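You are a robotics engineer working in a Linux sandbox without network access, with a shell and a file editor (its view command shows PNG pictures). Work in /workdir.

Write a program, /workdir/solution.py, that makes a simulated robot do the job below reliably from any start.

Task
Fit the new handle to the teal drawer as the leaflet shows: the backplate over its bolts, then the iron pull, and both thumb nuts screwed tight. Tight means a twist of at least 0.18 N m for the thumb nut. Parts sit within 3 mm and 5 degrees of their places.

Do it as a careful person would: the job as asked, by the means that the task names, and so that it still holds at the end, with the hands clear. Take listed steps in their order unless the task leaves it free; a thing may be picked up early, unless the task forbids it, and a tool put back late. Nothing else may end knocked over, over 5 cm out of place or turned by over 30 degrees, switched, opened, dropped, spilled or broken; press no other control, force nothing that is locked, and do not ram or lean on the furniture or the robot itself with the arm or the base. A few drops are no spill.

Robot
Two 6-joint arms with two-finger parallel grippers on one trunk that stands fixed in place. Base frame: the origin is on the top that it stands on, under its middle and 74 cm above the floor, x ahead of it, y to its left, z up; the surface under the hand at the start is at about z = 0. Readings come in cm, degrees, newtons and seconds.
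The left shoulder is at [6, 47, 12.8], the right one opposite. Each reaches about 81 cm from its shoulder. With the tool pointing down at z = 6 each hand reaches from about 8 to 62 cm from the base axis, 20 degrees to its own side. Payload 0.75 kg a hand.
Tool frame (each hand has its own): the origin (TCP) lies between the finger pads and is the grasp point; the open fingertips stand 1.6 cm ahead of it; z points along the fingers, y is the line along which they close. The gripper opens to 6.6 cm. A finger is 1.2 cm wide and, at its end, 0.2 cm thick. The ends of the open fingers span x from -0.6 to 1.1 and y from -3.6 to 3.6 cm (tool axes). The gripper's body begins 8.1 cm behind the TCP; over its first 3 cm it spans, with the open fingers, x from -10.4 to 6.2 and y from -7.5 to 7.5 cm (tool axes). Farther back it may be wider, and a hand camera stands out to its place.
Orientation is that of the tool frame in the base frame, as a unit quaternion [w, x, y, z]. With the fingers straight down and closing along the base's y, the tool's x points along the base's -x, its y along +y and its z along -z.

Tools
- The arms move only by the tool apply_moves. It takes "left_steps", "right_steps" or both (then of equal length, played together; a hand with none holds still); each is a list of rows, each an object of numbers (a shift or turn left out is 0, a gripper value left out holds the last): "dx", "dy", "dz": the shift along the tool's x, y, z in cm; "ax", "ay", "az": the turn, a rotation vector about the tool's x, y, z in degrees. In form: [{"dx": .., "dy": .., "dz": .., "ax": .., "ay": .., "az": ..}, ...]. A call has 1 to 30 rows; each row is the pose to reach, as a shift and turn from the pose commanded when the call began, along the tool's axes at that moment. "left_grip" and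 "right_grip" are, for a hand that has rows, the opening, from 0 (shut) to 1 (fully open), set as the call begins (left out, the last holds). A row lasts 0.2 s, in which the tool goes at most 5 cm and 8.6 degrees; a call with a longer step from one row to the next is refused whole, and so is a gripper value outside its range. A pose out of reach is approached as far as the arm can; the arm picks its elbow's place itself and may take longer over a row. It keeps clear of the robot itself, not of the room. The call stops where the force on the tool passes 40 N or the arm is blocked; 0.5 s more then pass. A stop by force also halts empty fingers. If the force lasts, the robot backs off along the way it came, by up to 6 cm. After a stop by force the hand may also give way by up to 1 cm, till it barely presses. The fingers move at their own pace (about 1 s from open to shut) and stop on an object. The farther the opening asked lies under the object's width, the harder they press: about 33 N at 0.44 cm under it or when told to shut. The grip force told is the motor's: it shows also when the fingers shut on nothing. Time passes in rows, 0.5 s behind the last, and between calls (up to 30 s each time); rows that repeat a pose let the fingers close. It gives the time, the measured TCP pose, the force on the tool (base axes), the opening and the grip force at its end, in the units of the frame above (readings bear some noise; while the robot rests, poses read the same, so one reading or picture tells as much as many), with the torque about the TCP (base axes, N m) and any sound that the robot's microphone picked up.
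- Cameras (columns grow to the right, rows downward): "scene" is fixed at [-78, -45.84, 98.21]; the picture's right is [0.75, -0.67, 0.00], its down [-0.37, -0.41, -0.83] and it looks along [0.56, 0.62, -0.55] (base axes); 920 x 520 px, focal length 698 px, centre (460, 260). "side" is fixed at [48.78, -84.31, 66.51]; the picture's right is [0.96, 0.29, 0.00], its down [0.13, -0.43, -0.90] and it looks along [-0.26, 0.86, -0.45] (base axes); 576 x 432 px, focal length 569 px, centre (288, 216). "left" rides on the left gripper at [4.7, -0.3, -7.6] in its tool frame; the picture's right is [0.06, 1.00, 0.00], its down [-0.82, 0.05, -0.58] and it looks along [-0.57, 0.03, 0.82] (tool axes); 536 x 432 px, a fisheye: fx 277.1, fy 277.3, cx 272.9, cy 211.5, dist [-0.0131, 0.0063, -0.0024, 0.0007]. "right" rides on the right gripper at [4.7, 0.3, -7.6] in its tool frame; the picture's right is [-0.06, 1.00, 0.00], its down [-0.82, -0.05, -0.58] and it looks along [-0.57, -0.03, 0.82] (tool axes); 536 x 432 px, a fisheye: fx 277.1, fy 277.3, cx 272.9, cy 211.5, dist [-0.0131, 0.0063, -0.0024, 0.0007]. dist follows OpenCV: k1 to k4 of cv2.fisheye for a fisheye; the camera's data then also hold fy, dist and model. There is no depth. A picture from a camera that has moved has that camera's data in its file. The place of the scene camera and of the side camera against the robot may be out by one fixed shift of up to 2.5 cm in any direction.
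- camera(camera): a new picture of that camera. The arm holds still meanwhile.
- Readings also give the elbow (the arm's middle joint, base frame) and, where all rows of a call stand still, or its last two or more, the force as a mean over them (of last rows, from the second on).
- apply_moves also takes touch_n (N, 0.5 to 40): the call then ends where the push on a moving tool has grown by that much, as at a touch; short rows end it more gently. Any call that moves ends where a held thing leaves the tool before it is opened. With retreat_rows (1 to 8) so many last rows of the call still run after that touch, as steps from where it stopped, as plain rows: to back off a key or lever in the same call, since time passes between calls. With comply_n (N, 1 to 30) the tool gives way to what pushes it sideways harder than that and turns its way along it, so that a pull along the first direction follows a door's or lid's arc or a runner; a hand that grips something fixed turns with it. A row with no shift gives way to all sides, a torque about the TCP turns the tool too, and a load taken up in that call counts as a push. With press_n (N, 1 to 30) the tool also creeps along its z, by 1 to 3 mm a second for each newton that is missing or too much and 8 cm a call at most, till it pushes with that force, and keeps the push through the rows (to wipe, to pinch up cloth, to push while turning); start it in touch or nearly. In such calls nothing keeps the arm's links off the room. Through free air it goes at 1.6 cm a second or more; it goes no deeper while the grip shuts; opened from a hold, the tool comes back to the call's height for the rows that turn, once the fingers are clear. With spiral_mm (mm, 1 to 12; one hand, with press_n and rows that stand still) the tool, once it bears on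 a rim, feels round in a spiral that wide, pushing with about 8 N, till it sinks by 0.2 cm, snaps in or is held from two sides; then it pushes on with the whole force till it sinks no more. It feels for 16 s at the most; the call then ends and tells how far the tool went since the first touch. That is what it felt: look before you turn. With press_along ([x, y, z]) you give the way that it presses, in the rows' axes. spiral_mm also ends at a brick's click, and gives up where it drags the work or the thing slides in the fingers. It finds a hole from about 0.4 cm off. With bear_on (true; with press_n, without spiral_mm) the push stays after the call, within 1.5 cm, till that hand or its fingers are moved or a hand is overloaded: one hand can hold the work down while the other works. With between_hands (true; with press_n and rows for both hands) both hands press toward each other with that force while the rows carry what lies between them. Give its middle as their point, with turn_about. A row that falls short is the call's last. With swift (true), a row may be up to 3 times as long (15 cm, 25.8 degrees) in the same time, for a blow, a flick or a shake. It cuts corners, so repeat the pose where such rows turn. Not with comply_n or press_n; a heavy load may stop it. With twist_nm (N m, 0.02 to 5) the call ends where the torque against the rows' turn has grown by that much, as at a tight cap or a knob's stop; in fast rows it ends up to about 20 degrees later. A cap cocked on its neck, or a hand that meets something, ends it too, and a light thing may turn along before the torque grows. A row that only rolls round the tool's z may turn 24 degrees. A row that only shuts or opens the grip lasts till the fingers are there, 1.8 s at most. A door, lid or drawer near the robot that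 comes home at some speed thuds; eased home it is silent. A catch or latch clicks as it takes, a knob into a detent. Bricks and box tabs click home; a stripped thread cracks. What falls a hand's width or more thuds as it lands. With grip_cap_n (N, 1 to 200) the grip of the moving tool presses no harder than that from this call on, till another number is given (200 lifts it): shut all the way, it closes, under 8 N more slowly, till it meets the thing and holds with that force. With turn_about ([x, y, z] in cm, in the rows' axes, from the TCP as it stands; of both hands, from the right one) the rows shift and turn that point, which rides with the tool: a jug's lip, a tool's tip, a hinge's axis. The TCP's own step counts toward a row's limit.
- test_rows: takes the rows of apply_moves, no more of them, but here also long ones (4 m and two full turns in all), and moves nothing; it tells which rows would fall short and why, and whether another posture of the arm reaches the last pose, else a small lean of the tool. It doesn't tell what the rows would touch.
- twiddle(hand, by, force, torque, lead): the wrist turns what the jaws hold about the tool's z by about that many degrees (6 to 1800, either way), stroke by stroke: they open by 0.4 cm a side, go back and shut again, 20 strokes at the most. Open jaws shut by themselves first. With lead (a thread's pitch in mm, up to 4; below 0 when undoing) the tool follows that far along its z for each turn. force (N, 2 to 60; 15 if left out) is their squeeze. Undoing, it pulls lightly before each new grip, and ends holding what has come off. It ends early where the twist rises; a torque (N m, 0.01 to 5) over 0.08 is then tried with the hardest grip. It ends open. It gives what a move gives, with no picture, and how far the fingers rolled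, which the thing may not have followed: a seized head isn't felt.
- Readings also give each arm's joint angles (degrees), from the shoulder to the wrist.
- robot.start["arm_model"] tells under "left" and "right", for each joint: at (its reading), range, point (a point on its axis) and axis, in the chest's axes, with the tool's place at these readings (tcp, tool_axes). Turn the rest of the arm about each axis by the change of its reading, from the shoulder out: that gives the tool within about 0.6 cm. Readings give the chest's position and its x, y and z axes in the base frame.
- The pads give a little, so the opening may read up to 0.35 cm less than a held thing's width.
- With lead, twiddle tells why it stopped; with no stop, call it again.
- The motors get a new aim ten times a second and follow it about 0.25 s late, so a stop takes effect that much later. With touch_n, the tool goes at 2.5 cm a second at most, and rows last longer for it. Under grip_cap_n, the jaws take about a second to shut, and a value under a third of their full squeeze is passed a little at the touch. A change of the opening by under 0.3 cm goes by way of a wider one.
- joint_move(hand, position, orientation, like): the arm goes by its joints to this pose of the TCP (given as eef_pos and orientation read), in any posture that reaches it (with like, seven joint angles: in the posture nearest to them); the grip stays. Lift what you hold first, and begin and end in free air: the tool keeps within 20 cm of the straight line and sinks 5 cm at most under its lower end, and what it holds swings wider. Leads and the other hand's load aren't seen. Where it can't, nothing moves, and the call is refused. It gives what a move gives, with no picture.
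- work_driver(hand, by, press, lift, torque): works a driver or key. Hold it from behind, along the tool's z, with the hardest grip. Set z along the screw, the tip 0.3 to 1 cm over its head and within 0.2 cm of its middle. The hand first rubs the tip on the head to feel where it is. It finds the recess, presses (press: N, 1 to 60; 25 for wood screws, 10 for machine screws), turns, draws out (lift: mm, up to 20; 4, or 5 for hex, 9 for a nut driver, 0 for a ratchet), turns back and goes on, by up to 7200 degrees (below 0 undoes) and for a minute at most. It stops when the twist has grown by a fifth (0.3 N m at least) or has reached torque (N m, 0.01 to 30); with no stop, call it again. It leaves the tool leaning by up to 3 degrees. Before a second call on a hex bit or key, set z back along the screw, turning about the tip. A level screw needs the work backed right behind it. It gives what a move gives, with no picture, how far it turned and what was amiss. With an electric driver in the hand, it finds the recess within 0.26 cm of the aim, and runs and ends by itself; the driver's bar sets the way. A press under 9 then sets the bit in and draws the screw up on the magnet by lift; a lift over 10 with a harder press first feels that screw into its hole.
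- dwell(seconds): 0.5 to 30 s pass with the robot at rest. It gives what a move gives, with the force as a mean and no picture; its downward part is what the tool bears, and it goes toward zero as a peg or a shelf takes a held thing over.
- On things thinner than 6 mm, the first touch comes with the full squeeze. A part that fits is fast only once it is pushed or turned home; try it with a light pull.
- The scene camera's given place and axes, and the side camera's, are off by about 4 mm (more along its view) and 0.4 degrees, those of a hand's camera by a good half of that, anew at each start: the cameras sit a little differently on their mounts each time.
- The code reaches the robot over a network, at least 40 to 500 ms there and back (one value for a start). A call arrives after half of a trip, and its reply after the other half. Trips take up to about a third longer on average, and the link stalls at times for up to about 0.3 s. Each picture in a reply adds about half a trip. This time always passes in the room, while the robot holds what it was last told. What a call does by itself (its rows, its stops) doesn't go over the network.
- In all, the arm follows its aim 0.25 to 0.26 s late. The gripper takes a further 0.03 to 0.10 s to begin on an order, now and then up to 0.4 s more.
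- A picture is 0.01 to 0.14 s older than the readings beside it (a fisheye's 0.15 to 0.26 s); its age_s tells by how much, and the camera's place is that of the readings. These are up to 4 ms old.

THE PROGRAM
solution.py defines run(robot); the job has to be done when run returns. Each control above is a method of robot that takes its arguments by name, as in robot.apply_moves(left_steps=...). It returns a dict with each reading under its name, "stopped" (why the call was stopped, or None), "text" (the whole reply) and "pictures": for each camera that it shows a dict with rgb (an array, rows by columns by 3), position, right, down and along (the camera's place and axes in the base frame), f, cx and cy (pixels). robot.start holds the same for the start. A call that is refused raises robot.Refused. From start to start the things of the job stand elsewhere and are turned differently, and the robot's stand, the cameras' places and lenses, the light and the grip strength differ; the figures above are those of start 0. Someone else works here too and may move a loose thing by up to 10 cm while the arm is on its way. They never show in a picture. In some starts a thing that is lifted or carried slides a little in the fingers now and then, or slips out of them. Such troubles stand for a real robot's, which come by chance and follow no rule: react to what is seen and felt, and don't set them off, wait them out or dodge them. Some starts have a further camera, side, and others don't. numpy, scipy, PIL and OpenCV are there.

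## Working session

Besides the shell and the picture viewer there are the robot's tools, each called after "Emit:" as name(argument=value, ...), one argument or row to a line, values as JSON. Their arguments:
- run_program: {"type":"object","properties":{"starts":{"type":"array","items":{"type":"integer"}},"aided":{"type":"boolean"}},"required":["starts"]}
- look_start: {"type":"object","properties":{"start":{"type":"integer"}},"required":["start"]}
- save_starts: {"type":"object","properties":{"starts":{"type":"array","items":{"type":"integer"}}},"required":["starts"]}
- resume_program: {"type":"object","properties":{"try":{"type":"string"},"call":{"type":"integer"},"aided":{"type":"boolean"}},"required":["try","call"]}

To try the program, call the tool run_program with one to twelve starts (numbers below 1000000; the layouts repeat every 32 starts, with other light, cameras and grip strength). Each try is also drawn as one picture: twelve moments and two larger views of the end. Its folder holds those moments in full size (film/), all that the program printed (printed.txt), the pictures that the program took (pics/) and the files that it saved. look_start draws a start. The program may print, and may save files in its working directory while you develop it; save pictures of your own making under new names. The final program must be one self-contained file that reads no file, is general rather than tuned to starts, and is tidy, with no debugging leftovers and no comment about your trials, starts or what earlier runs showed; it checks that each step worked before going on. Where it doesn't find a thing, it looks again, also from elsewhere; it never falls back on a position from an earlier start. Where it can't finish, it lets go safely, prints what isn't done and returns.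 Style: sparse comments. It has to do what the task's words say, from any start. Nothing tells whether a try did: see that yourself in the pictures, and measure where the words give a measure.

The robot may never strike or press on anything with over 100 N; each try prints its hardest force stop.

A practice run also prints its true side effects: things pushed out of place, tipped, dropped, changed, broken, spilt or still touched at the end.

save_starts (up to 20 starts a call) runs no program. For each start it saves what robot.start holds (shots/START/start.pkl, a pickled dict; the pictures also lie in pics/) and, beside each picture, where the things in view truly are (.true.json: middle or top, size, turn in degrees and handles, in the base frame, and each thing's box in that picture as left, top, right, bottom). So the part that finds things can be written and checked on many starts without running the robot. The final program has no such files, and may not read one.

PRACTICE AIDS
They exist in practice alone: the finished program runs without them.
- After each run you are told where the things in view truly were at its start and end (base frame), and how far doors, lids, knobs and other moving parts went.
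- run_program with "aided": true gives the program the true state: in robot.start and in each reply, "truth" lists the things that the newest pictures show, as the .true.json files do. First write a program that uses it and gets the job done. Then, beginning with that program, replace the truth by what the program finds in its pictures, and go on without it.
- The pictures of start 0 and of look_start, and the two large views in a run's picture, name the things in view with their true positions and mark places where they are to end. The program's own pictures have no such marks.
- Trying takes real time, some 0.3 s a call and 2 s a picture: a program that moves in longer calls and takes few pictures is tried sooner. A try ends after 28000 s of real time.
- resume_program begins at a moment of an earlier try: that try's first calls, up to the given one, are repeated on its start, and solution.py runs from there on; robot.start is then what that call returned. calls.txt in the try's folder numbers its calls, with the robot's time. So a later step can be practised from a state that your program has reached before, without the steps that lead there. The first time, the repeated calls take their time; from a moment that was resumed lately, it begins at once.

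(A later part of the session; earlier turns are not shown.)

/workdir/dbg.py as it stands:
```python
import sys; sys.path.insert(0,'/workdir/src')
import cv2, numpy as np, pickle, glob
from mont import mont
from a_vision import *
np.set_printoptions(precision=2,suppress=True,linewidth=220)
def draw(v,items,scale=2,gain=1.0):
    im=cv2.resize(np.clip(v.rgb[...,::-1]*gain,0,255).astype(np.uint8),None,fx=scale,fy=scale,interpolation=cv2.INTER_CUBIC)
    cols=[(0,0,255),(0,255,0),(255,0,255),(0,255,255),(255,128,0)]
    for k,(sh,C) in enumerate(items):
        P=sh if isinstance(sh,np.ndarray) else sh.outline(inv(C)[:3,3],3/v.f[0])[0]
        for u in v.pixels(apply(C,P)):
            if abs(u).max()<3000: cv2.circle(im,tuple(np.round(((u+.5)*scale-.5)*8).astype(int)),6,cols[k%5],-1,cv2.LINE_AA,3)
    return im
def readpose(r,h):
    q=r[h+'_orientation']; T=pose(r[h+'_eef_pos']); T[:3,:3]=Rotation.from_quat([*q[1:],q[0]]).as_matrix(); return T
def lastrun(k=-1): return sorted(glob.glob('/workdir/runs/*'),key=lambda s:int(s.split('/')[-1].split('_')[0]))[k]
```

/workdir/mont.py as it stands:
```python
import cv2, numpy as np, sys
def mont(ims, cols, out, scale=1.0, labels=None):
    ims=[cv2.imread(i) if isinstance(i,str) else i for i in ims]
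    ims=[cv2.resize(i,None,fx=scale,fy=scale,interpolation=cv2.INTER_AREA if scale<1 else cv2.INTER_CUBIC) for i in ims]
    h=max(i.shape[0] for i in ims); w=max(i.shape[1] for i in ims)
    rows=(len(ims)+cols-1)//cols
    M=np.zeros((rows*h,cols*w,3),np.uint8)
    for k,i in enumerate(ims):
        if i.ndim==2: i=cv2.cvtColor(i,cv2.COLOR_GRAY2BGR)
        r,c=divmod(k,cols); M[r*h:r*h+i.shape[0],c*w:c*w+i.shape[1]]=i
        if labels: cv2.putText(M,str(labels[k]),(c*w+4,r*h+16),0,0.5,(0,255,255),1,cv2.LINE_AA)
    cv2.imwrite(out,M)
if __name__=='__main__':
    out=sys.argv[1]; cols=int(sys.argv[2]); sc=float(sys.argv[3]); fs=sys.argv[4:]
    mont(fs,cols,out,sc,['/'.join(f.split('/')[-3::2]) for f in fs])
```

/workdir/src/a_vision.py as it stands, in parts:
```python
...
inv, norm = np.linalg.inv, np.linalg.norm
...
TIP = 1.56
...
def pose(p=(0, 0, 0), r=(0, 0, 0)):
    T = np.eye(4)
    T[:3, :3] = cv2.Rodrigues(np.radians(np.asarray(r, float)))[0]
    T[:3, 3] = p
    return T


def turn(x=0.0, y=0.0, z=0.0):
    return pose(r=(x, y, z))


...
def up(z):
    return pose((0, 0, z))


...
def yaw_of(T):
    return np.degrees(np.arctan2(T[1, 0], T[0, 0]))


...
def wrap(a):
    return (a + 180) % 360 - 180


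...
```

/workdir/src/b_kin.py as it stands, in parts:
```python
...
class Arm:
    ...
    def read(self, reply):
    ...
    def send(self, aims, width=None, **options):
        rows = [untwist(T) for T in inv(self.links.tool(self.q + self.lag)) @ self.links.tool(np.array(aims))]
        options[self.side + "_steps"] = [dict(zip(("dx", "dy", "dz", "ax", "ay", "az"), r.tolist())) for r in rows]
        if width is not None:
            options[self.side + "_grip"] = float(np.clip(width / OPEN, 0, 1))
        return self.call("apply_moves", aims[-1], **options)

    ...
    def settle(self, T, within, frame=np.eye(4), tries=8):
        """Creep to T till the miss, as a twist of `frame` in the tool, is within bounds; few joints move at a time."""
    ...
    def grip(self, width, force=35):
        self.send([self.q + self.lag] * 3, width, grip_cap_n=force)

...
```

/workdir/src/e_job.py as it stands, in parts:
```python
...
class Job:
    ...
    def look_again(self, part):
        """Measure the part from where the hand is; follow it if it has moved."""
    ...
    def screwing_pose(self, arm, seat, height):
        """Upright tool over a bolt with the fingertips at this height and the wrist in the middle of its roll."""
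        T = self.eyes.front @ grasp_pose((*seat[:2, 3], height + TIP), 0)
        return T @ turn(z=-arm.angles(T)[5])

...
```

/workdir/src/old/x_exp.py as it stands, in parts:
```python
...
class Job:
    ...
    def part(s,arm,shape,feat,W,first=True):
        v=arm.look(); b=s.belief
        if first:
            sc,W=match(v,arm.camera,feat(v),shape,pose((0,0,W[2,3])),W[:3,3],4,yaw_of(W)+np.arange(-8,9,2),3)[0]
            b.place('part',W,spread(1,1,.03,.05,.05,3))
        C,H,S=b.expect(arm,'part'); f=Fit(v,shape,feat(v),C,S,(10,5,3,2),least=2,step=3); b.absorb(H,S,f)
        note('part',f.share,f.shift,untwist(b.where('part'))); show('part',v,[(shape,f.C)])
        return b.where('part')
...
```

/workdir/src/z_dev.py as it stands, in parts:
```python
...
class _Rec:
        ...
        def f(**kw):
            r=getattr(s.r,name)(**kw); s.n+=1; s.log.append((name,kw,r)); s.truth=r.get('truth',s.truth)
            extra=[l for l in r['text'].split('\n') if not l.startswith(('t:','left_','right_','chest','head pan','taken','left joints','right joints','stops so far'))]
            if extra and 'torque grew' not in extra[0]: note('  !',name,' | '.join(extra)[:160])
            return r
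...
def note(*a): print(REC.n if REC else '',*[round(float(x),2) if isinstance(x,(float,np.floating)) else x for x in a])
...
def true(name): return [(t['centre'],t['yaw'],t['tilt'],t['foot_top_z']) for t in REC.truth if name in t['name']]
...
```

```bash
cd /workdir && sed -n '/pull is fitted/,$p' runs/018_start29/printed.txt | cut -c1-190 | head -70
```

```text
The pull is fitted.
66 plan thumb nut 0.0 left [  0.04  -0.25   1.76  -0.    -0.   -80.  ] 4.4
70  part thumb nut 0.65 [ 0.37  0.1  -0.01 -0.04  0.03  0.  ]
70   cand thumb nut 0.76 0.65 [18.43 -1.88 -0.01 -0.03  0.03  0.  ]
70   cand thumb nut 0.71 0.8 [27.58 -3.3   0.01  0.   -0.01 -0.  ]
73  part thumb nut 0.7 [-0.05  0.03 -0.05 -0.02 -0.    0.  ]
73   cand thumb nut 0.79 0.7 [18.38 -1.84 -0.05 -0.02 -0.    0.  ]
76  part thumb nut 0.82 [ 0.04 -0.06 -0.02  0.01  0.04 -0.  ]
77 grasped 2.49 [-0.13 -0.   -1.65 -0.2  -0.2  79.59]
78 site 0 [28.49 15.48 16.5  -0.   -0.   59.04]
81  held 0.75 -0.75 [-0.31 -0.03 -2.4  -2.56 -3.55 79.27]
81  drawer 0.99 87 1 0 [-0.04 -0.01  0.01  0.01  0.06 -0.05]
84  held 0.82 -0.59 [-0.28  0.   -2.49 -2.87 -4.32 79.25]
84  drawer 1.0 87 1 0 [ 0.02 -0.03  0.02 -0.01  0.05  0.07]
84   holes [0.05 0.13 2.8 ] -0.45 [([28.6, 15.3, 18.3], 153.0, 4)]
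91  held 0.88 -0.38 [  0.11  -0.02  -2.8  -13.28 -15.36  78.4 ]
91  drawer 0.99 88 1 0 [ 0.   -0.01  0.   -0.02  0.04 -0.01]
91   holes [ 0.36 -0.14  1.46] 0.39 [([28.6, 15.2, 17.3], 152.0, 0)]
95  held 0.91 -0.67 [  0.14   0.01  -2.9  -12.81 -15.2   78.39]
95  drawer 0.98 92 2 0 [-0.01  0.1   0.    0.   -0.1   0.33]
95   holes [ 0.12 -0.1   2.8 ] -0.68 [([28.6, 15.2, 18.8], 152.0, 13)]
102  held 0.88 0.08 [  0.1   -0.01  -2.79 -13.32 -15.58  78.36]
102  drawer 1.0 92 2 0 [-0.    0.04  0.   -0.04 -0.09  0.19]
102   holes [-0.03 -0.08  1.8 ] -1.43 [([28.5, 15.3, 17.6], 152.0, 0)]
106  held 0.86 0.06 [  0.11  -0.02  -2.8  -13.37 -15.44  78.39]
106  drawer 0.98 90 2 0 [ 0.02  0.03 -0.01 -0.   -0.09  0.07]
106   holes [ 0.05 -0.03  2.81] -0.61 [([28.6, 15.4, 18.7], 153.0, 1)]
111  held 0.86 0.05 [  0.1   -0.01  -2.8  -13.31 -15.59  78.35]
111  drawer 1.0 91 2 0 [ 0.02 -0.   -0.   -0.02 -0.08  0.06]
111   holes [ 0.1  -0.01  1.46] -1.24 [([28.6, 15.4, 17.3], 153.0, 0)]
115  drawer 1.0 98 2 0 [-0.03 -0.   -0.   -0.01 -0.05 -0.09]
115  part thumb nut 0.86 [ 0.01 -0.03 -0.03 -0.    0.    0.  ]
115   seat? [ 0.04 -0.01 -0.02] 0.03
115   seat? [ 0.04 -0.01 -0.02] 0.03
118  drawer 0.99 121 3 0 [-0.   -0.03  0.    0.08  0.01  0.14]
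118  part thumb nut 0.82 [ 0.07 -0.1  -0.01 -0.01 -0.   -0.  ]
118   seat? [ 0.12 -0.1  -0.03] 0.11
121  drawer 0.99 112 2 0 [ 0.    0.03  0.02  0.14  0.09 -0.03]
121  part thumb nut 0.9 [ 0.03 -0.04  0.    0.06 -0.01  0.  ]
123 screw left -130 130 [-0.   -0.01  0.12  0.17  0.27  0.37]
127   stroke 259 0 0 0.01 0.54 2.53 [ 8.08 -0.    1.24] [([28.6, 15.4, 17.2], -105.0, 0)]
131   stroke 519 0 0 -0.01 0.36 2.53 [8.16 0.08 1.27] [([28.6, 15.5, 17.2], 7.0, 0)]
135   stroke 779 0 0 0.02 0.43 2.53 [8.09 0.09 1.28] [([28.6, 15.5, 17.1], 111.0, 0)]
139   stroke 1038 0 0 0.01 0.73 2.53 [8.13 0.13 1.28] [([28.6, 15.5, 17.0], -148.0, 0)]
143   stroke 1297 0 0 0.03 0.44 2.55 [8.11 0.1  1.29] [([28.6, 15.5, 17.0], -45.0, 0)]
147   stroke 1557 0 0 0.06 0.46 2.51 [8.07 0.1  1.28] [([28.6, 15.5, 16.9], 56.0, 0)]
151   stroke 1817 0 0 0.04 0.45 2.53 [8.16 0.14 1.27] [([28.6, 15.5, 16.8], 164.0, 0)]
155   stroke 2076 0 0 0.04 0.45 2.56 [8.1  0.12 1.31] [([28.6, 15.5, 16.7], -94.0, 0)]
159   stroke 2259 1 0 -0.05 0.0 2.55 [8.11 0.23 1.31] [([28.7, 15.5, 16.7], 101.0, 0)]
163   stroke 2322 2 0 0.13 1.55 2.28 [ 7.49 -0.16  1.3 ] [([28.8, 15.4, 16.7], 72.0, 0)]
167   ! apply_moves stopped in row 9 (left hand): the held thing left the tool; the commanded pose is now the measured one
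Trying again: stopped in row 9 (left hand): the held thing left the tool; the commanded pose is now the measured one
167 ^^^ [([21.7, 15.1, 15.2], -4.0, 0), ([21.8, 15.1, 17.4], -3.0, 0), ([29.8, 14.6, 16.7], 65.0, 0), ([27.4, -3.5, 0.8], -174.0, 0)]
167   seat? [ 0.17 -0.14 -0.04] 0.17
167   seat? [ 0.17 -0.14 -0.04] 0.17
171  drawer 0.87 105 0 2 [-0.   -0.38  0.01 -0.06  0.04 -2.34]
171  part thumb nut 0.75 [ 0.98 -0.57 -0.12 -0.02  0.01 -0.  ]
171   seat? [ 1.14  0.05 -0.15] 0.12
Trying again: the thumb nut is off its bolt
171 ^^^ [([21.7, 15.1, 15.2], -4.0, 0), ([21.8, 15.1, 17.4], -3.0, 0), ([29.8, 14.6, 16.7], 65.0, 0), ([27.4, -3.5, 0.8], -174.0, 0)]
171   seat? [ 1.14  0.05 -0.15] 0.12
171 plan thumb nut 0.0 left [  0.12  -0.22   1.76  -0.    -0.   -60.  ] 4.4
175  drawer 0.8 103 0 3 [-0.   -0.   -0.    0.    0.03 -0.16]
175  part thumb nut 0.69 [ 0.1  -0.21 -0.01  0.   -0.01  0.  ]
175   cand thumb nut 0.86 0.77 [29.84 14.56 15.15 -0.02  0.01  0.  ]
178  drawer 0.81 100 0 4 [ 0.03  0.03 -0.01  0.    0.05 -0.06]
178  drawer 0.99 124 0 3 [ 0.03  0.02 -0.   -0.01 -0.1   1.13]
178  drawer 0.99 122 3 2 [-0.06 -0.02  0.01  0.06  0.09  1.14]
178  part thumb nut 0.51 [ 0.12  0.    0.03  0.01 -0.02 -0.  ]
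178   cand thumb nut 0.87 0.51 [29.96 14.56 15.18  0.01 -0.01 -0.  ]
```

```bash
cd /workdir && cat > cm.py <<'E'
import sys,cv2,glob
from mont import mont
# cm.py cols x0 y0 x1 y1 scale files
cols=int(sys.argv[1]); x0,y0,x1,y1=map(int,sys.argv[2:6]); sc=float(sys.argv[6]); fs=sys.argv[7:]
mont([cv2.imread(f)[y0:y1,x0:x1] for f in fs],cols,'v/a.png',sc,[f.split('/')[1][:3]+' '+f.split('/')[-1] for f in fs])
E
R=runs/018_start29; python3 cm.py 3 270 130 550 330 1.6 $R/d070*part* $R/d073*part* $R/d076*part* $R/d081* $R/d091* $R/d121*part*; cat rbuild.sh; ls src/old
```

```text
./build.sh src/a_vision.py src/b_kin.py $1 src/z_dev.py
sed -i 's/self.rated_mount = inv.*/self.rated_mount = np.eye(4)/' solution.py
a_vision.py
b_kin.py
base0.py
vis0.py
x_exp.py
x_grip.py
x_tw.py
x_tw2.py
x_tw3.py
```

View /workdir/v/a.png

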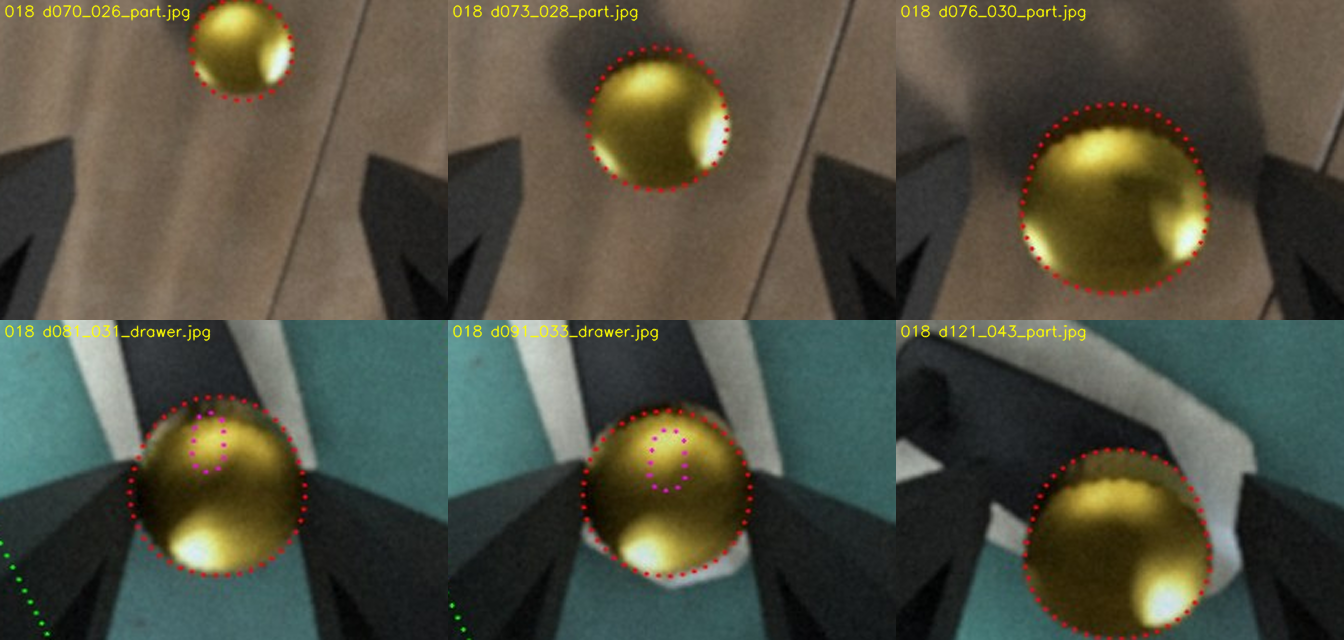

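```bash
cd /workdir && cat > rd.py <<'E'
import sys,pickle,glob
from dbg import *
R=glob.glob(f'runs/{int(sys.argv[1]):03d}*')[0]; a,b=int(sys.argv[2]),int(sys.argv[3]); h=sys.argv[4] if len(sys.argv)>4 else 'left'
L=pickle.load(open(R+'/log.pkl','rb'))
for i in range(a,min(b+1,len(L))):
    n,k,r=L[i]
    if n=='camera': continue
    print(i,n[:5],{x:(len(v) if 'steps' in x else round(v,2) if isinstance(v,float) else v) for x,v in k.items()},r[h+'_eef_pos'],'j6',r[h+'_joint angles'][6],'F',r[h+'_wrist_force'],'M',r[h+'_torque'],'w',r[h+'_gripper_width'],r[h+'_grip_force'])
E
python3 rd.py 18 76 80 | cut -c1-220; python3 rd.py 18 156 167 | cut -c1-220; cat src/old/x_tw3.py; cat runs/016*/printed.txt | cut -c1-200 | head -30
```

```text
77 apply {'grip_cap_n': 35, 'left_steps': 3, 'left_grip': 0.0} [18.09, -2.48, 1.71] j6 -3.2 F [0.6, -0.9, 5.3] M [0.22, 0.03, -0.01] w 2.49 28.1
78 apply {'left_steps': 8} [17.98, -2.33, 4.05] j6 -3.4 F [1.1, -2.1, -5.1] M [-0.21, -0.08, 0.04] w 2.45 28.0
79 apply {'left_steps': 21} [28.36, 15.08, 20.78] j6 34.2 F [6.7, -9.6, 2.8] M [0.21, 0.13, 0.0] w 2.45 27.7
80 dwell {'seconds': 0.5} [28.35, 15.09, 20.78] j6 34.2 F [4.8, -6.9, 0.8] M [0.21, 0.1, 0.0] w 2.45 28.4
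156 apply {'left_steps': 2, 'left_grip': 0.53} [28.32, 15.27, 17.98] j6 -129.9 F [-0.2, 1.0, -2.3] M [-0.15, -0.17, 0.0] w 3.48 0.0
157 apply {'left_steps': 12} [28.27, 15.26, 17.97] j6 129.5 F [2.1, -1.4, 0.4] M [0.1, 0.12, 0.0] w 3.48 0.0
158 apply {'grip_cap_n': 8, 'left_steps': 3, 'left_grip': 0.0} [28.28, 15.21, 17.98] j6 129.6 F [0.1, -0.5, -0.5] M [-0.09, -0.17, 0.04] w 2.53 7.3
159 apply {'twist_nm': 0.1, 'left_steps': 12} [28.37, 15.38, 17.97] j6 -53.2 F [-1.5, -0.2, 2.3] M [-0.13, -0.16, -0.04] w 2.55 7.1
160 apply {'left_steps': 2, 'left_grip': 0.53} [28.35, 15.26, 17.96] j6 -52.6 F [1.5, -1.0, 0.9] M [0.21, 0.11, -0.04] w 3.53 0.0
161 apply {'left_steps': 9} [28.28, 15.22, 17.97] j6 130.3 F [-0.4, 1.0, 0.1] M [0.09, 0.1, 0.03] w 3.53 0.0
162 apply {'grip_cap_n': 35, 'left_steps': 3, 'left_grip': 0.0} [28.3, 15.21, 17.97] j6 130.3 F [-1.7, 2.2, 0.3] M [-0.04, -0.23, -0.02] w 2.49 28.3
163 apply {'left_steps': 9} [27.75, 15.01, 17.96] j6 67.5 F [-3.6, 2.2, 2.8] M [-0.16, -0.1, 0.14] w 2.28 28.2
164 apply {'left_steps': 2, 'left_grip': 0.53} [28.15, 15.19, 17.97] j6 67.9 F [-3.3, 4.5, -1.7] M [-0.03, 0.04, 0.02] w 3.48 0.0
165 apply {'left_steps': 3} [28.16, 15.14, 17.97] j6 130.3 F [-0.2, 1.5, 0.5] M [0.07, 0.01, -0.02] w 3.48 0.0
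166 apply {'grip_cap_n': 35, 'left_steps': 3, 'left_grip': 0.0} [28.38, 15.22, 17.98] j6 130.6 F [0.4, 1.1, -1.1] M [-0.12, 0.1, -0.02] w 2.51 27.9
167 apply {'left_steps': 9} [27.78, 15.03, 18.02] j6 36.1 F [2.0, -1.9, 1.8] M [0.01, 0.09, -0.02] w 0.0 21.7
from b_kin import *  #DEV
def run(robot):
    b=Belief(); a=Arm(robot,'left',b.x[:12]); q0=a.q.copy(); T0=a.tool; note(q0); cmd=q0+SAG+[0,0,0,0,0,1.88]
    def to(q,n=1,say=False,**kw):
        nonlocal cmd
        rows=[untwist(inv(a.links.tool(cmd))@a.links.tool(x)) for x in np.linspace(cmd,q,n+1)[1:]]
        r=a.call('apply_moves',q,left_steps=[dict(zip(("dx","dy","dz","ax","ay","az"),x.tolist())) for x in rows],**kw); cmd=a.q+a.lag
        t=max(true('thumb'),key=lambda t:t[0][2])
        if say: note(a.q[5]-q0[5],'lag6',a.lag[5],'tz',r['left_torque'][2],a.width,r['left_grip_force'],a.tool[:3,3]-T0[:3,3],t[:3])
    base=q0+SAG
    def at(r): return np.r_[base[:5],r]
    r0=q0[5]
    for dx,dz in((0,.4),(0,.8)):
        note('====',dx,dz)
        to(at(a.q[5]),2,left_grip=3.4/6.6); a.settle(T0@pose([dx,0,dz]),[.08,.08,.08,1,1,2]); cmd=a.q+a.lag; base=a.q+SAG; to(at(r0),left_grip=0)
        for i in range(6):
            to(at(cmd[5]+1.5),say=True)
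            if abs(a.reply['left_torque'][2])>.5: break
    for tw,step in((.2,2),(.25,4),(.3,4),(.3,8),(.4,8),(.5,12),(.6,20)):
        note('== fast',tw,step)
        to(at(a.q[5]),1,left_grip=3.4/6.6); to(at(r0),8); to(at(r0),left_grip=0); to(at(r0+8*step),8,True,twist_nm=tw)
0 [-74.01  25.84  67.93  -3.39  86.48 -29.35]
0 ==== 0 0.4
11 -0.6 lag6 2.1 tz 0.12 2.48 33.0 [ 0.   -0.01 -0.33] ([16.6, 4.8, 16.7], -151.0, 0)
12 0.71 lag6 2.29 tz 0.2 2.48 32.8 [ 0.   -0.01 -0.33] ([16.6, 4.8, 16.7], -152.0, 0)
13 2.21 lag6 2.29 tz 0.2 2.48 33.0 [ 0.   -0.01 -0.32] ([16.6, 4.8, 16.7], -153.0, 0)
14 3.79 lag6 2.21 tz 0.23 2.48 32.7 [ 0.   -0.01 -0.32] ([16.6, 4.8, 16.7], -154.0, 0)
15 4.79 lag6 2.71 tz 0.27 2.48 32.8 [ 0.   -0.01 -0.32] ([16.6, 4.8, 16.7], -155.0, 0)
16 6.3 lag6 2.7 tz 0.28 2.48 33.5 [ 0.01 -0.01 -0.31] ([16.6, 4.8, 16.7], -156.0, 0)
16 ==== 0 0.8
29 0.01 lag6 1.49 tz 0.1 2.45 33.2 [ 0.06  0.   -0.61] ([16.6, 4.8, 16.7], -156.0, 0)
30 0.59 lag6 2.41 tz 0.24 2.45 32.8 [ 0.06 -0.   -0.61] ([16.6, 4.8, 16.7], -156.0, 0)
31 2.1 lag6 2.4 tz 0.25 2.45 33.1 [ 0.07 -0.02 -0.62] ([16.6, 4.8, 16.7], -156.0, 0)
32 3.59 lag6 2.41 tz 0.17 2.45 33.2 [ 0.04  0.13 -0.61] ([16.6, 5.0, 16.7], -157.0, 0)
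33 5.1 lag6 2.4 tz 0.26 2.45 33.2 [ 0.03  0.07 -0.6 ] ([16.6, 4.9, 16.7], -157.0, 0)
34 6.4 lag6 2.6 tz 0.22 2.45 33.2 [ 0.05  0.07 -0.62] ([16.6, 4.9, 16.7], -157.0, 0)
34 == fast 0.2 2
38   ! apply_moves stopped in row 6 (left hand): the torque grew by the amount asked; the commanded pose is now the measured one
38 7.7 lag6 0.0 tz -0.05 2.48 33.1 [ 0.12 -0.09 -0.32] ([16.6, 4.9, 16.7], -157.0, 0)
38 == fast 0.25 4
42   ! apply_moves stopped in row 7 (left hand): the torque grew by the amount asked; the commanded pose is now the measured one
42 18.8 lag6 0.0 tz -0.19 2.48 33.2 [ 0.09 -0.16 -0.11] ([16.6, 4.9, 16.7], -165.0, 0)
42 == fast 0.3 4
46   ! apply_moves stopped in row 3 (left hand): the torque grew by the amount asked; the commanded pose is now the measured one
46 1.58 lag6 0.0 tz -0.2 2.48 32.8 [ 0.13 -0.09 -0.07] ([16.6, 4.9, 16.7], -165.0, 0)
46 == fast 0.3 8
50   ! apply_moves stopped in row 5 (left hand): the torque grew by the amount asked; the commanded pose is now the measured one
50 21.19 lag6 0.0 tz -0.19 2.48 33.6 [ 0.03 -0.08  0.  ] ([16.6, 4.8, 16.7], -165.0, 0)
50 == fast 0.4 8
54 61.21 lag6 2.79 tz 0.31 2.48 32.9 [-0.14 -0.13  0.1 ] ([16.6, 4.8, 16.7], -165.0, 0)
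54 == fast 0.5 12
```

```bash
cd /workdir && cat > src/y_resume.py <<'E'
def restore(robot,run,call):
    import glob
    R=glob.glob(f'/workdir/runs/{run:03d}*')[0]
    L=pickle.load(open(R+'/log.pkl','rb')); k=[k for k in pickle.load(open(R+'/views.pkl','rb')) if k['n']<=call][-1]
    now=robot.start; robot.start=L[0][2]; job=Job(robot); b=job.belief
    b.x[:]=k['x']; b.P=k['P']; b.base=k['base']; job.eyes.front=b.drawer; job.room.leaflet=k['leaflet']; job.room.rest=k['rest']
    for p,(W,f) in zip(job.parts,k['parts']): p.pose,p.fitted=W,f
    for a in job.arms:
        a.read(now); a.finger_fits=3
        if a.side==k['side']: job.arm=a; a.calibrated=True
    return job,k
E
cat > rbuild.sh <<'E'
#!/bin/bash
cd /workdir; ./build.sh src/a_vision.py src/b_kin.py src/c_room.py src/d_eyes.py src/e_job.py src/y_resume.py $1 src/z_dev.py
E
cat > src/x1.py <<'E'
def run(robot):
    job,k=restore(robot,18,159); arm=job.arm; part=job.parts[2]; seat=pose((8,0,.9))
    def tr(): return max(true('thumb'),key=lambda t:t[0][2])[:2], true('drawer')[0][:2]
    def roll(by,n):
        c=arm.q+arm.lag; arm.send([c+[0,0,0,0,0,by*(i+1)/n] for i in range(n)])
    arm.grip(3.6)
    along=[wrap(yaw_of(inv(job.screwing_pose(arm,seat,0))@job.eyes.front)+a) for a in (0,180)]
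    f=min(along,key=abs); note('facing',f,arm.q[5])
    roll(f-8-arm.q[5],8); part.pose=job.eyes.front@seat; job.look_again(part); note(tr())
    for h,x in [(.7,.25)]*3+[(h,x) for h in(.7,1.0,1.3) for x in(0,.25,.5)]:
        T=job.screwing_pose(arm,seat,h)@turn(z=f-8)@pose((-x,0,0))
        arm.settle(T,(.06,.06,.08,.8,.8,3),up(1.2)); arm.grip(0,200); T0=arm.tool; w0=arm.width; tq=[]
        for by,n in((6,1),(10,1)):
            roll(by,n); tq.append(arm.torque)
        note('h,x',h,x,'at',(inv(T0@up(TIP))@job.eyes.front@pose((8,0,0)))[:3,3],'tq',np.array(tq),'w',w0,arm.width,'moved',(inv(T0)@arm.tool)[:3,3],tr())
        arm.grip(3.4); roll(-16,1)
        if x==.5: job.look_again(part)
E
./rbuild.sh src/x1.py
```

```text
bash: ./rbuild.sh: Permission denied
```

Emit:
resume_program(
  try="018_start29",
  call=159,
  aided=true,
)

```text
start 29: the program crashed; ended at 294 s after 0 calls; force stops 0; side effects: dp nut0 is still touched; picture: runs/019_start29/film.png
truly, at the start (base frame, cm): painted drawer middle [20.6, 15.4, 8.5], turned -2.0 degrees; enamel backplate middle [20.5, 31.5, 1.6], turned -16.0 degrees; iron pull middle [25.1, 47.4, 2.0], turned -46.0 degrees; thumb nut middle [18.4, -2.0, 0.8], turned 96.0 degrees; thumb nut middle [27.4, -3.5, 0.8], turned -174.0 degrees; covered button middle [32.3, -37.3, 2.1], turned 90.0 degrees; covered button middle [26.7, -37.3, 2.1], turned 90.0 degrees; covered button middle [21.1, -37.3, 2.1], turned 90.0 degrees; wooden rest middle [20.5, 31.5, 0.7], turned -106.0 degrees; covered button middle [32.3, -31.7, 2.1], turned 90.0 degrees; covered button middle [26.7, -31.7, 2.1], turned 90.0 degrees; button block middle [29.5, -34.5, 1.1], turned -90.0 degrees; covered button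 middle [37.9, -31.7, 2.1], turned 90.0 degrees; covered button middle [21.1, -31.7, 2.1], turned 90.0 degrees; padded ottoman lid middle [29.5, -65.0, 2.5], turned -90.0 degrees; leaflet middle [56.9, -65.0, 13.3], turned -90.0 degrees
truly, at the end (base frame, cm): painted drawer middle [20.7, 15.6, 8.5], turned -1.0 degrees; enamel backplate middle [20.6, 15.6, 15.2], turned -1.0 degrees; iron pull middle [20.7, 15.6, 17.4], turned -1.0 degrees; thumb nut middle [28.7, 15.5, 16.7], turned 101.0 degrees; thumb nut middle [27.4, -3.5, 0.8], turned -174.0 degrees; wooden rest middle [20.5, 31.5, 0.7], turned -106.0 degrees; leaflet middle [56.8, 7.7, 13.3], turned -86.0 degrees; covered button middle [32.3, -37.3, 2.1], turned 90.0 degrees; covered button middle [26.7, -37.3, 2.1], turned 90.0 degrees; covered button middle [21.1, -37.3, 2.1], turned 90.0 degrees; covered button middle [32.3, -31.7, 2.1], turned 90.0 degrees; covered button middle [26.7, -31.7, 2.1], turned 90.0 degrees; button block middle [29.5, -34.5, 1.1], turned -90.0 degrees; covered button middle [37.9, -31.7, 2.1], turned 90.0 degrees; covered button middle [21.1, -31.7, 2.1], turned 90.0 degrees; padded ottoman lid middle [29.5, -65.0, 2.5], turned -90.0 degrees
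init__
    self.lens = View(robot.start["pictures"][side])
                     ~~~~~~~~~~~~~~~~~~~~~~~^^^^^^
KeyError: 'left'
cpu 0
                                                                                                                                                                                                                                                                                                                                                                                                                                                                                                                                                                                                                                                                                                                                                                                                                                                                                                                                                                                                                                                                                                                                                                                                                                                                                                                                                                                                                                                                                                                                                                                                                                                                
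Traceback (most recent call last):
  File "solution.py", line 1492, in run
    try: _run(REC)
         ~~~~^^^^^
  File "solution.py", line 1454, in run
    Job(robot).work()
    ~~~^^^^^^^
  File "solution.py", line 1082, in __init__
    self.arms = [Arm(robot, side, self.belief.x[slot]) for side, slot in Belief.SLOTS.items()]
                 ~~~^^^^^^^^^^^^^^^^^^^^^^^^^^^^^^^^^^
  File "solution.py", line 450, in __init__
    self.lens = View(robot.start["pictures"][side])
                     ~~~~~~~~~~~~~~~~~~~~~~~^^^^^^
KeyError: 'left'
```

```bash
cd /workdir && cat runs/019*/printed.txt | cut -c1-200 | head -40
```

```text
Traceback (most recent call last):
  File "solution.py", line 1492, in run
    try: _run(REC)
         ~~~~^^^^^
  File "solution.py", line 1454, in run
    Job(robot).work()
    ~~~^^^^^^^
  File "solution.py", line 1082, in __init__
    self.arms = [Arm(robot, side, self.belief.x[slot]) for side, slot in Belief.SLOTS.items()]
                 ~~~^^^^^^^^^^^^^^^^^^^^^^^^^^^^^^^^^^
  File "solution.py", line 450, in __init__
    self.lens = View(robot.start["pictures"][side])
                     ~~~~~~~~~~~~~~~~~~~~~~~^^^^^^
KeyError: 'left'
cpu 0
                                                                                                                                                                                                        
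Traceback (most recent call last):
  File "solution.py", line 1492, in run
    try: _run(REC)
         ~~~~^^^^^
  File "solution.py", line 1454, in run
    Job(robot).work()
    ~~~^^^^^^^
  File "solution.py", line 1082, in __init__
    self.arms = [Arm(robot, side, self.belief.x[slot]) for side, slot in Belief.SLOTS.items()]
                 ~~~^^^^^^^^^^^^^^^^^^^^^^^^^^^^^^^^^^
  File "solution.py", line 450, in __init__
    self.lens = View(robot.start["pictures"][side])
                     ~~~~~~~~~~~~~~~~~~~~~~~^^^^^^
KeyError: 'left'
```

```bash
cd /workdir && chmod +x rbuild.sh && ./rbuild.sh src/x1.py && tail -50 solution.py | grep -c "def run"
```

```text
1
```

Emit:
resume_program(
  try="018_start29",
  call=159,
  aided=true,
)

```text
start 29: the program ran to its end; ended at 417 s after 101 calls; force stops 0; side effects: none; picture: runs/020_start29/film.png
truly, at the start (base frame, cm): painted drawer middle [20.6, 15.4, 8.5], turned -2.0 degrees; enamel backplate middle [20.5, 31.5, 1.6], turned -16.0 degrees; iron pull middle [25.1, 47.4, 2.0], turned -46.0 degrees; thumb nut middle [18.4, -2.0, 0.8], turned 96.0 degrees; thumb nut middle [27.4, -3.5, 0.8], turned -174.0 degrees; covered button middle [32.3, -37.3, 2.1], turned 90.0 degrees; covered button middle [26.7, -37.3, 2.1], turned 90.0 degrees; covered button middle [21.1, -37.3, 2.1], turned 90.0 degrees; wooden rest middle [20.5, 31.5, 0.7], turned -106.0 degrees; covered button middle [32.3, -31.7, 2.1], turned 90.0 degrees; covered button middle [26.7, -31.7, 2.1], turned 90.0 degrees; button block middle [29.5, -34.5, 1.1], turned -90.0 degrees; covered button middle [37.9, -31.7, 2.1], turned 90.0 degrees; covered button middle [21.1, -31.7, 2.1], turned 90.0 degrees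; padded ottoman lid middle [29.5, -65.0, 2.5], turned -90.0 degrees; leaflet middle [56.9, -65.0, 13.3], turned -90.0 degrees
truly, at the end (base frame, cm): painted drawer middle [20.7, 15.7, 8.5], turned -1.0 degrees; enamel backplate middle [20.7, 15.6, 15.2], turned -1.0 degrees; iron pull middle [20.7, 15.6, 17.4], turned -1.0 degrees; thumb nut middle [28.7, 15.5, 16.7], turned 61.0 degrees; thumb nut middle [27.4, -3.5, 0.8], turned -174.0 degrees; wooden rest middle [20.5, 31.5, 0.7], turned -106.0 degrees; leaflet middle [56.8, 7.7, 13.3], turned -86.0 degrees; covered button middle [32.3, -37.3, 2.1], turned 90.0 degrees; covered button middle [26.7, -37.3, 2.1], turned 90.0 degrees; covered button middle [21.1, -37.3, 2.1], turned 90.0 degrees; covered button middle [32.3, -31.7, 2.1], turned 90.0 degrees; covered button middle [26.7, -31.7, 2.1], turned 90.0 degrees; button block middle [29.5, -34.5, 1.1], turned -90.0 degrees; covered button middle [37.9, -31.7, 2.1], turned 90.0 degrees; covered button middle [21.1, -31.7, 2.1], turned 90.0 degrees; padded ottoman lid middle [29.5, -65.0, 2.5], turned -90.0 degrees
 -0.02] (([28.7, 15.5, 16.7], 63.0), ([20.7, 15.7, 8.5], -1.0))
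73 h,x 1.0 0.5 at [ 0.51 -0.02  0.96] tq [0.25 0.18] w 2.47 2.45 moved [ 0.01 -0.1  -0.01] (([28.7, 15.5, 16.7], 62.0), ([20.7, 15.7, 8.5], -1.0))
77  drawer 1.0 87 2 0 [ 0.01  0.02 -0.01 -0.01  0.02  0.01]
77  part thumb nut 0.9 [ 0.    0.03 -0.   -0.04  0.05  0.  ]
82 h,x 1.3 0 at [-0.05 -0.05  1.36] tq [0.27 0.12] w 2.49 2.49 moved [ 0.16  0.03 -0.01] (([28.7, 15.5, 16.7], 62.0), ([20.7, 15.7, 8.5], -1.0))
89 h,x 1.3 0.25 at [ 0.27 -0.02  1.2 ] tq [0.27 0.2 ] w 2.49 2.49 moved [-0.03 -0.04  0.  ] (([28.7, 15.6, 16.7], 62.0), ([20.7, 15.7, 8.5], -1.0))
97 h,x 1.3 0.5 at [0.51 0.   1.3 ] tq [0.26 0.23] w 2.49 2.51 moved [-0.04 -0.12  0.01] (([28.7, 15.5, 16.7], 62.0), ([20.7, 15.7, 8.5], -1.0))
101  drawer 1.0 89 2 0 [ 0.04 -0.    0.   -0.03  0.03  0.06]
101  part thumb nut 0.87 [ 0.04  0.02 -0.01 -0.01  0.02  0.  ]
cpu 1
```

```bash
cd /workdir && cat runs/020*/printed.txt | cut -c1-200 | head -40
```

```text
1 facing -54.75 52.73
4  drawer 0.98 87 3 0 [-0.01  0.12  0.02 -0.05  0.03  0.05]
4  part thumb nut 0.86 [ 0.25  0.15 -0.01  0.03  0.06  0.  ]
4 (([28.7, 15.5, 16.7], 101.0), ([20.7, 15.6, 8.5], -1.0))
11 h,x 0.7 0.25 at [0.29 0.05 0.64] tq [0.11 0.36] w 2.49 2.51 moved [-0.03 -0.05  0.  ] (([28.7, 15.5, 16.7], 91.0), ([20.7, 15.6, 8.5], -1.0))
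16 h,x 0.7 0.25 at [0.26 0.03 0.68] tq [0.21 0.42] w 2.49 2.51 moved [-0.01 -0.03 -0.  ] (([28.7, 15.5, 16.7], 79.0), ([20.7, 15.6, 8.5], -1.0))
21 h,x 0.7 0.25 at [ 0.24 -0.01  0.73] tq [0.22 0.44] w 2.45 2.49 moved [ 0.1  -0.04 -0.01] (([28.7, 15.5, 16.7], 72.0), ([20.7, 15.6, 8.5], -1.0))
28 h,x 0.7 0 at [ 0.03 -0.02  0.73] tq [0.25 0.36] w 2.45 2.49 moved [-0.09 -0.05  0.  ] (([28.7, 15.5, 16.7], 67.0), ([20.7, 15.6, 8.5], -1.0))
36 h,x 0.7 0.25 at [0.28 0.03 0.66] tq [0.32 0.45] w 2.47 2.51 moved [-0.04 -0.06 -0.02] (([28.7, 15.5, 16.7], 63.0), ([20.7, 15.6, 8.5], -1.0))
42 h,x 0.7 0.5 at [0.55 0.02 0.75] tq [0.26 0.15] w 2.45 2.45 moved [-0.02 -0.08 -0.01] (([28.7, 15.5, 16.7], 63.0), ([20.7, 15.6, 8.5], -1.0))
46  drawer 1.0 88 2 0 [ 0.05 -0.01 -0.01 -0.04 -0.    0.1 ]
46  part thumb nut 0.91 [ 0.03  0.01 -0.03  0.01  0.03 -0.  ]
54 h,x 1.0 0 at [0.02 0.   1.  ] tq [0.31 0.21] w 2.45 2.47 moved [-0.09  0.01 -0.01] (([28.7, 15.5, 16.7], 63.0), ([20.7, 15.6, 8.5], -1.0))
61 h,x 1.0 0.25 at [ 0.24 -0.03  1.  ] tq [0.23 0.2 ] w 2.47 2.45 moved [-0.05 -0.07 -0.02] (([28.7, 15.5, 16.7], 63.0), ([20.7, 15.7, 8.5], -1.0))
73 h,x 1.0 0.5 at [ 0.51 -0.02  0.96] tq [0.25 0.18] w 2.47 2.45 moved [ 0.01 -0.1  -0.01] (([28.7, 15.5, 16.7], 62.0), ([20.7, 15.7, 8.5], -1.0))
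77  drawer 1.0 87 2 0 [ 0.01  0.02 -0.01 -0.01  0.02  0.01]
77  part thumb nut 0.9 [ 0.    0.03 -0.   -0.04  0.05  0.  ]
82 h,x 1.3 0 at [-0.05 -0.05  1.36] tq [0.27 0.12] w 2.49 2.49 moved [ 0.16  0.03 -0.01] (([28.7, 15.5, 16.7], 62.0), ([20.7, 15.7, 8.5], -1.0))
89 h,x 1.3 0.25 at [ 0.27 -0.02  1.2 ] tq [0.27 0.2 ] w 2.49 2.49 moved [-0.03 -0.04  0.  ] (([28.7, 15.6, 16.7], 62.0), ([20.7, 15.7, 8.5], -1.0))
97 h,x 1.3 0.5 at [0.51 0.   1.3 ] tq [0.26 0.23] w 2.49 2.51 moved [-0.04 -0.12  0.01] (([28.7, 15.5, 16.7], 62.0), ([20.7, 15.7, 8.5], -1.0))
101  drawer 1.0 89 2 0 [ 0.04 -0.    0.   -0.03  0.03  0.06]
101  part thumb nut 0.87 [ 0.04  0.02 -0.01 -0.01  0.02  0.  ]
cpu 1
                                                                                                                                                                                                        
```

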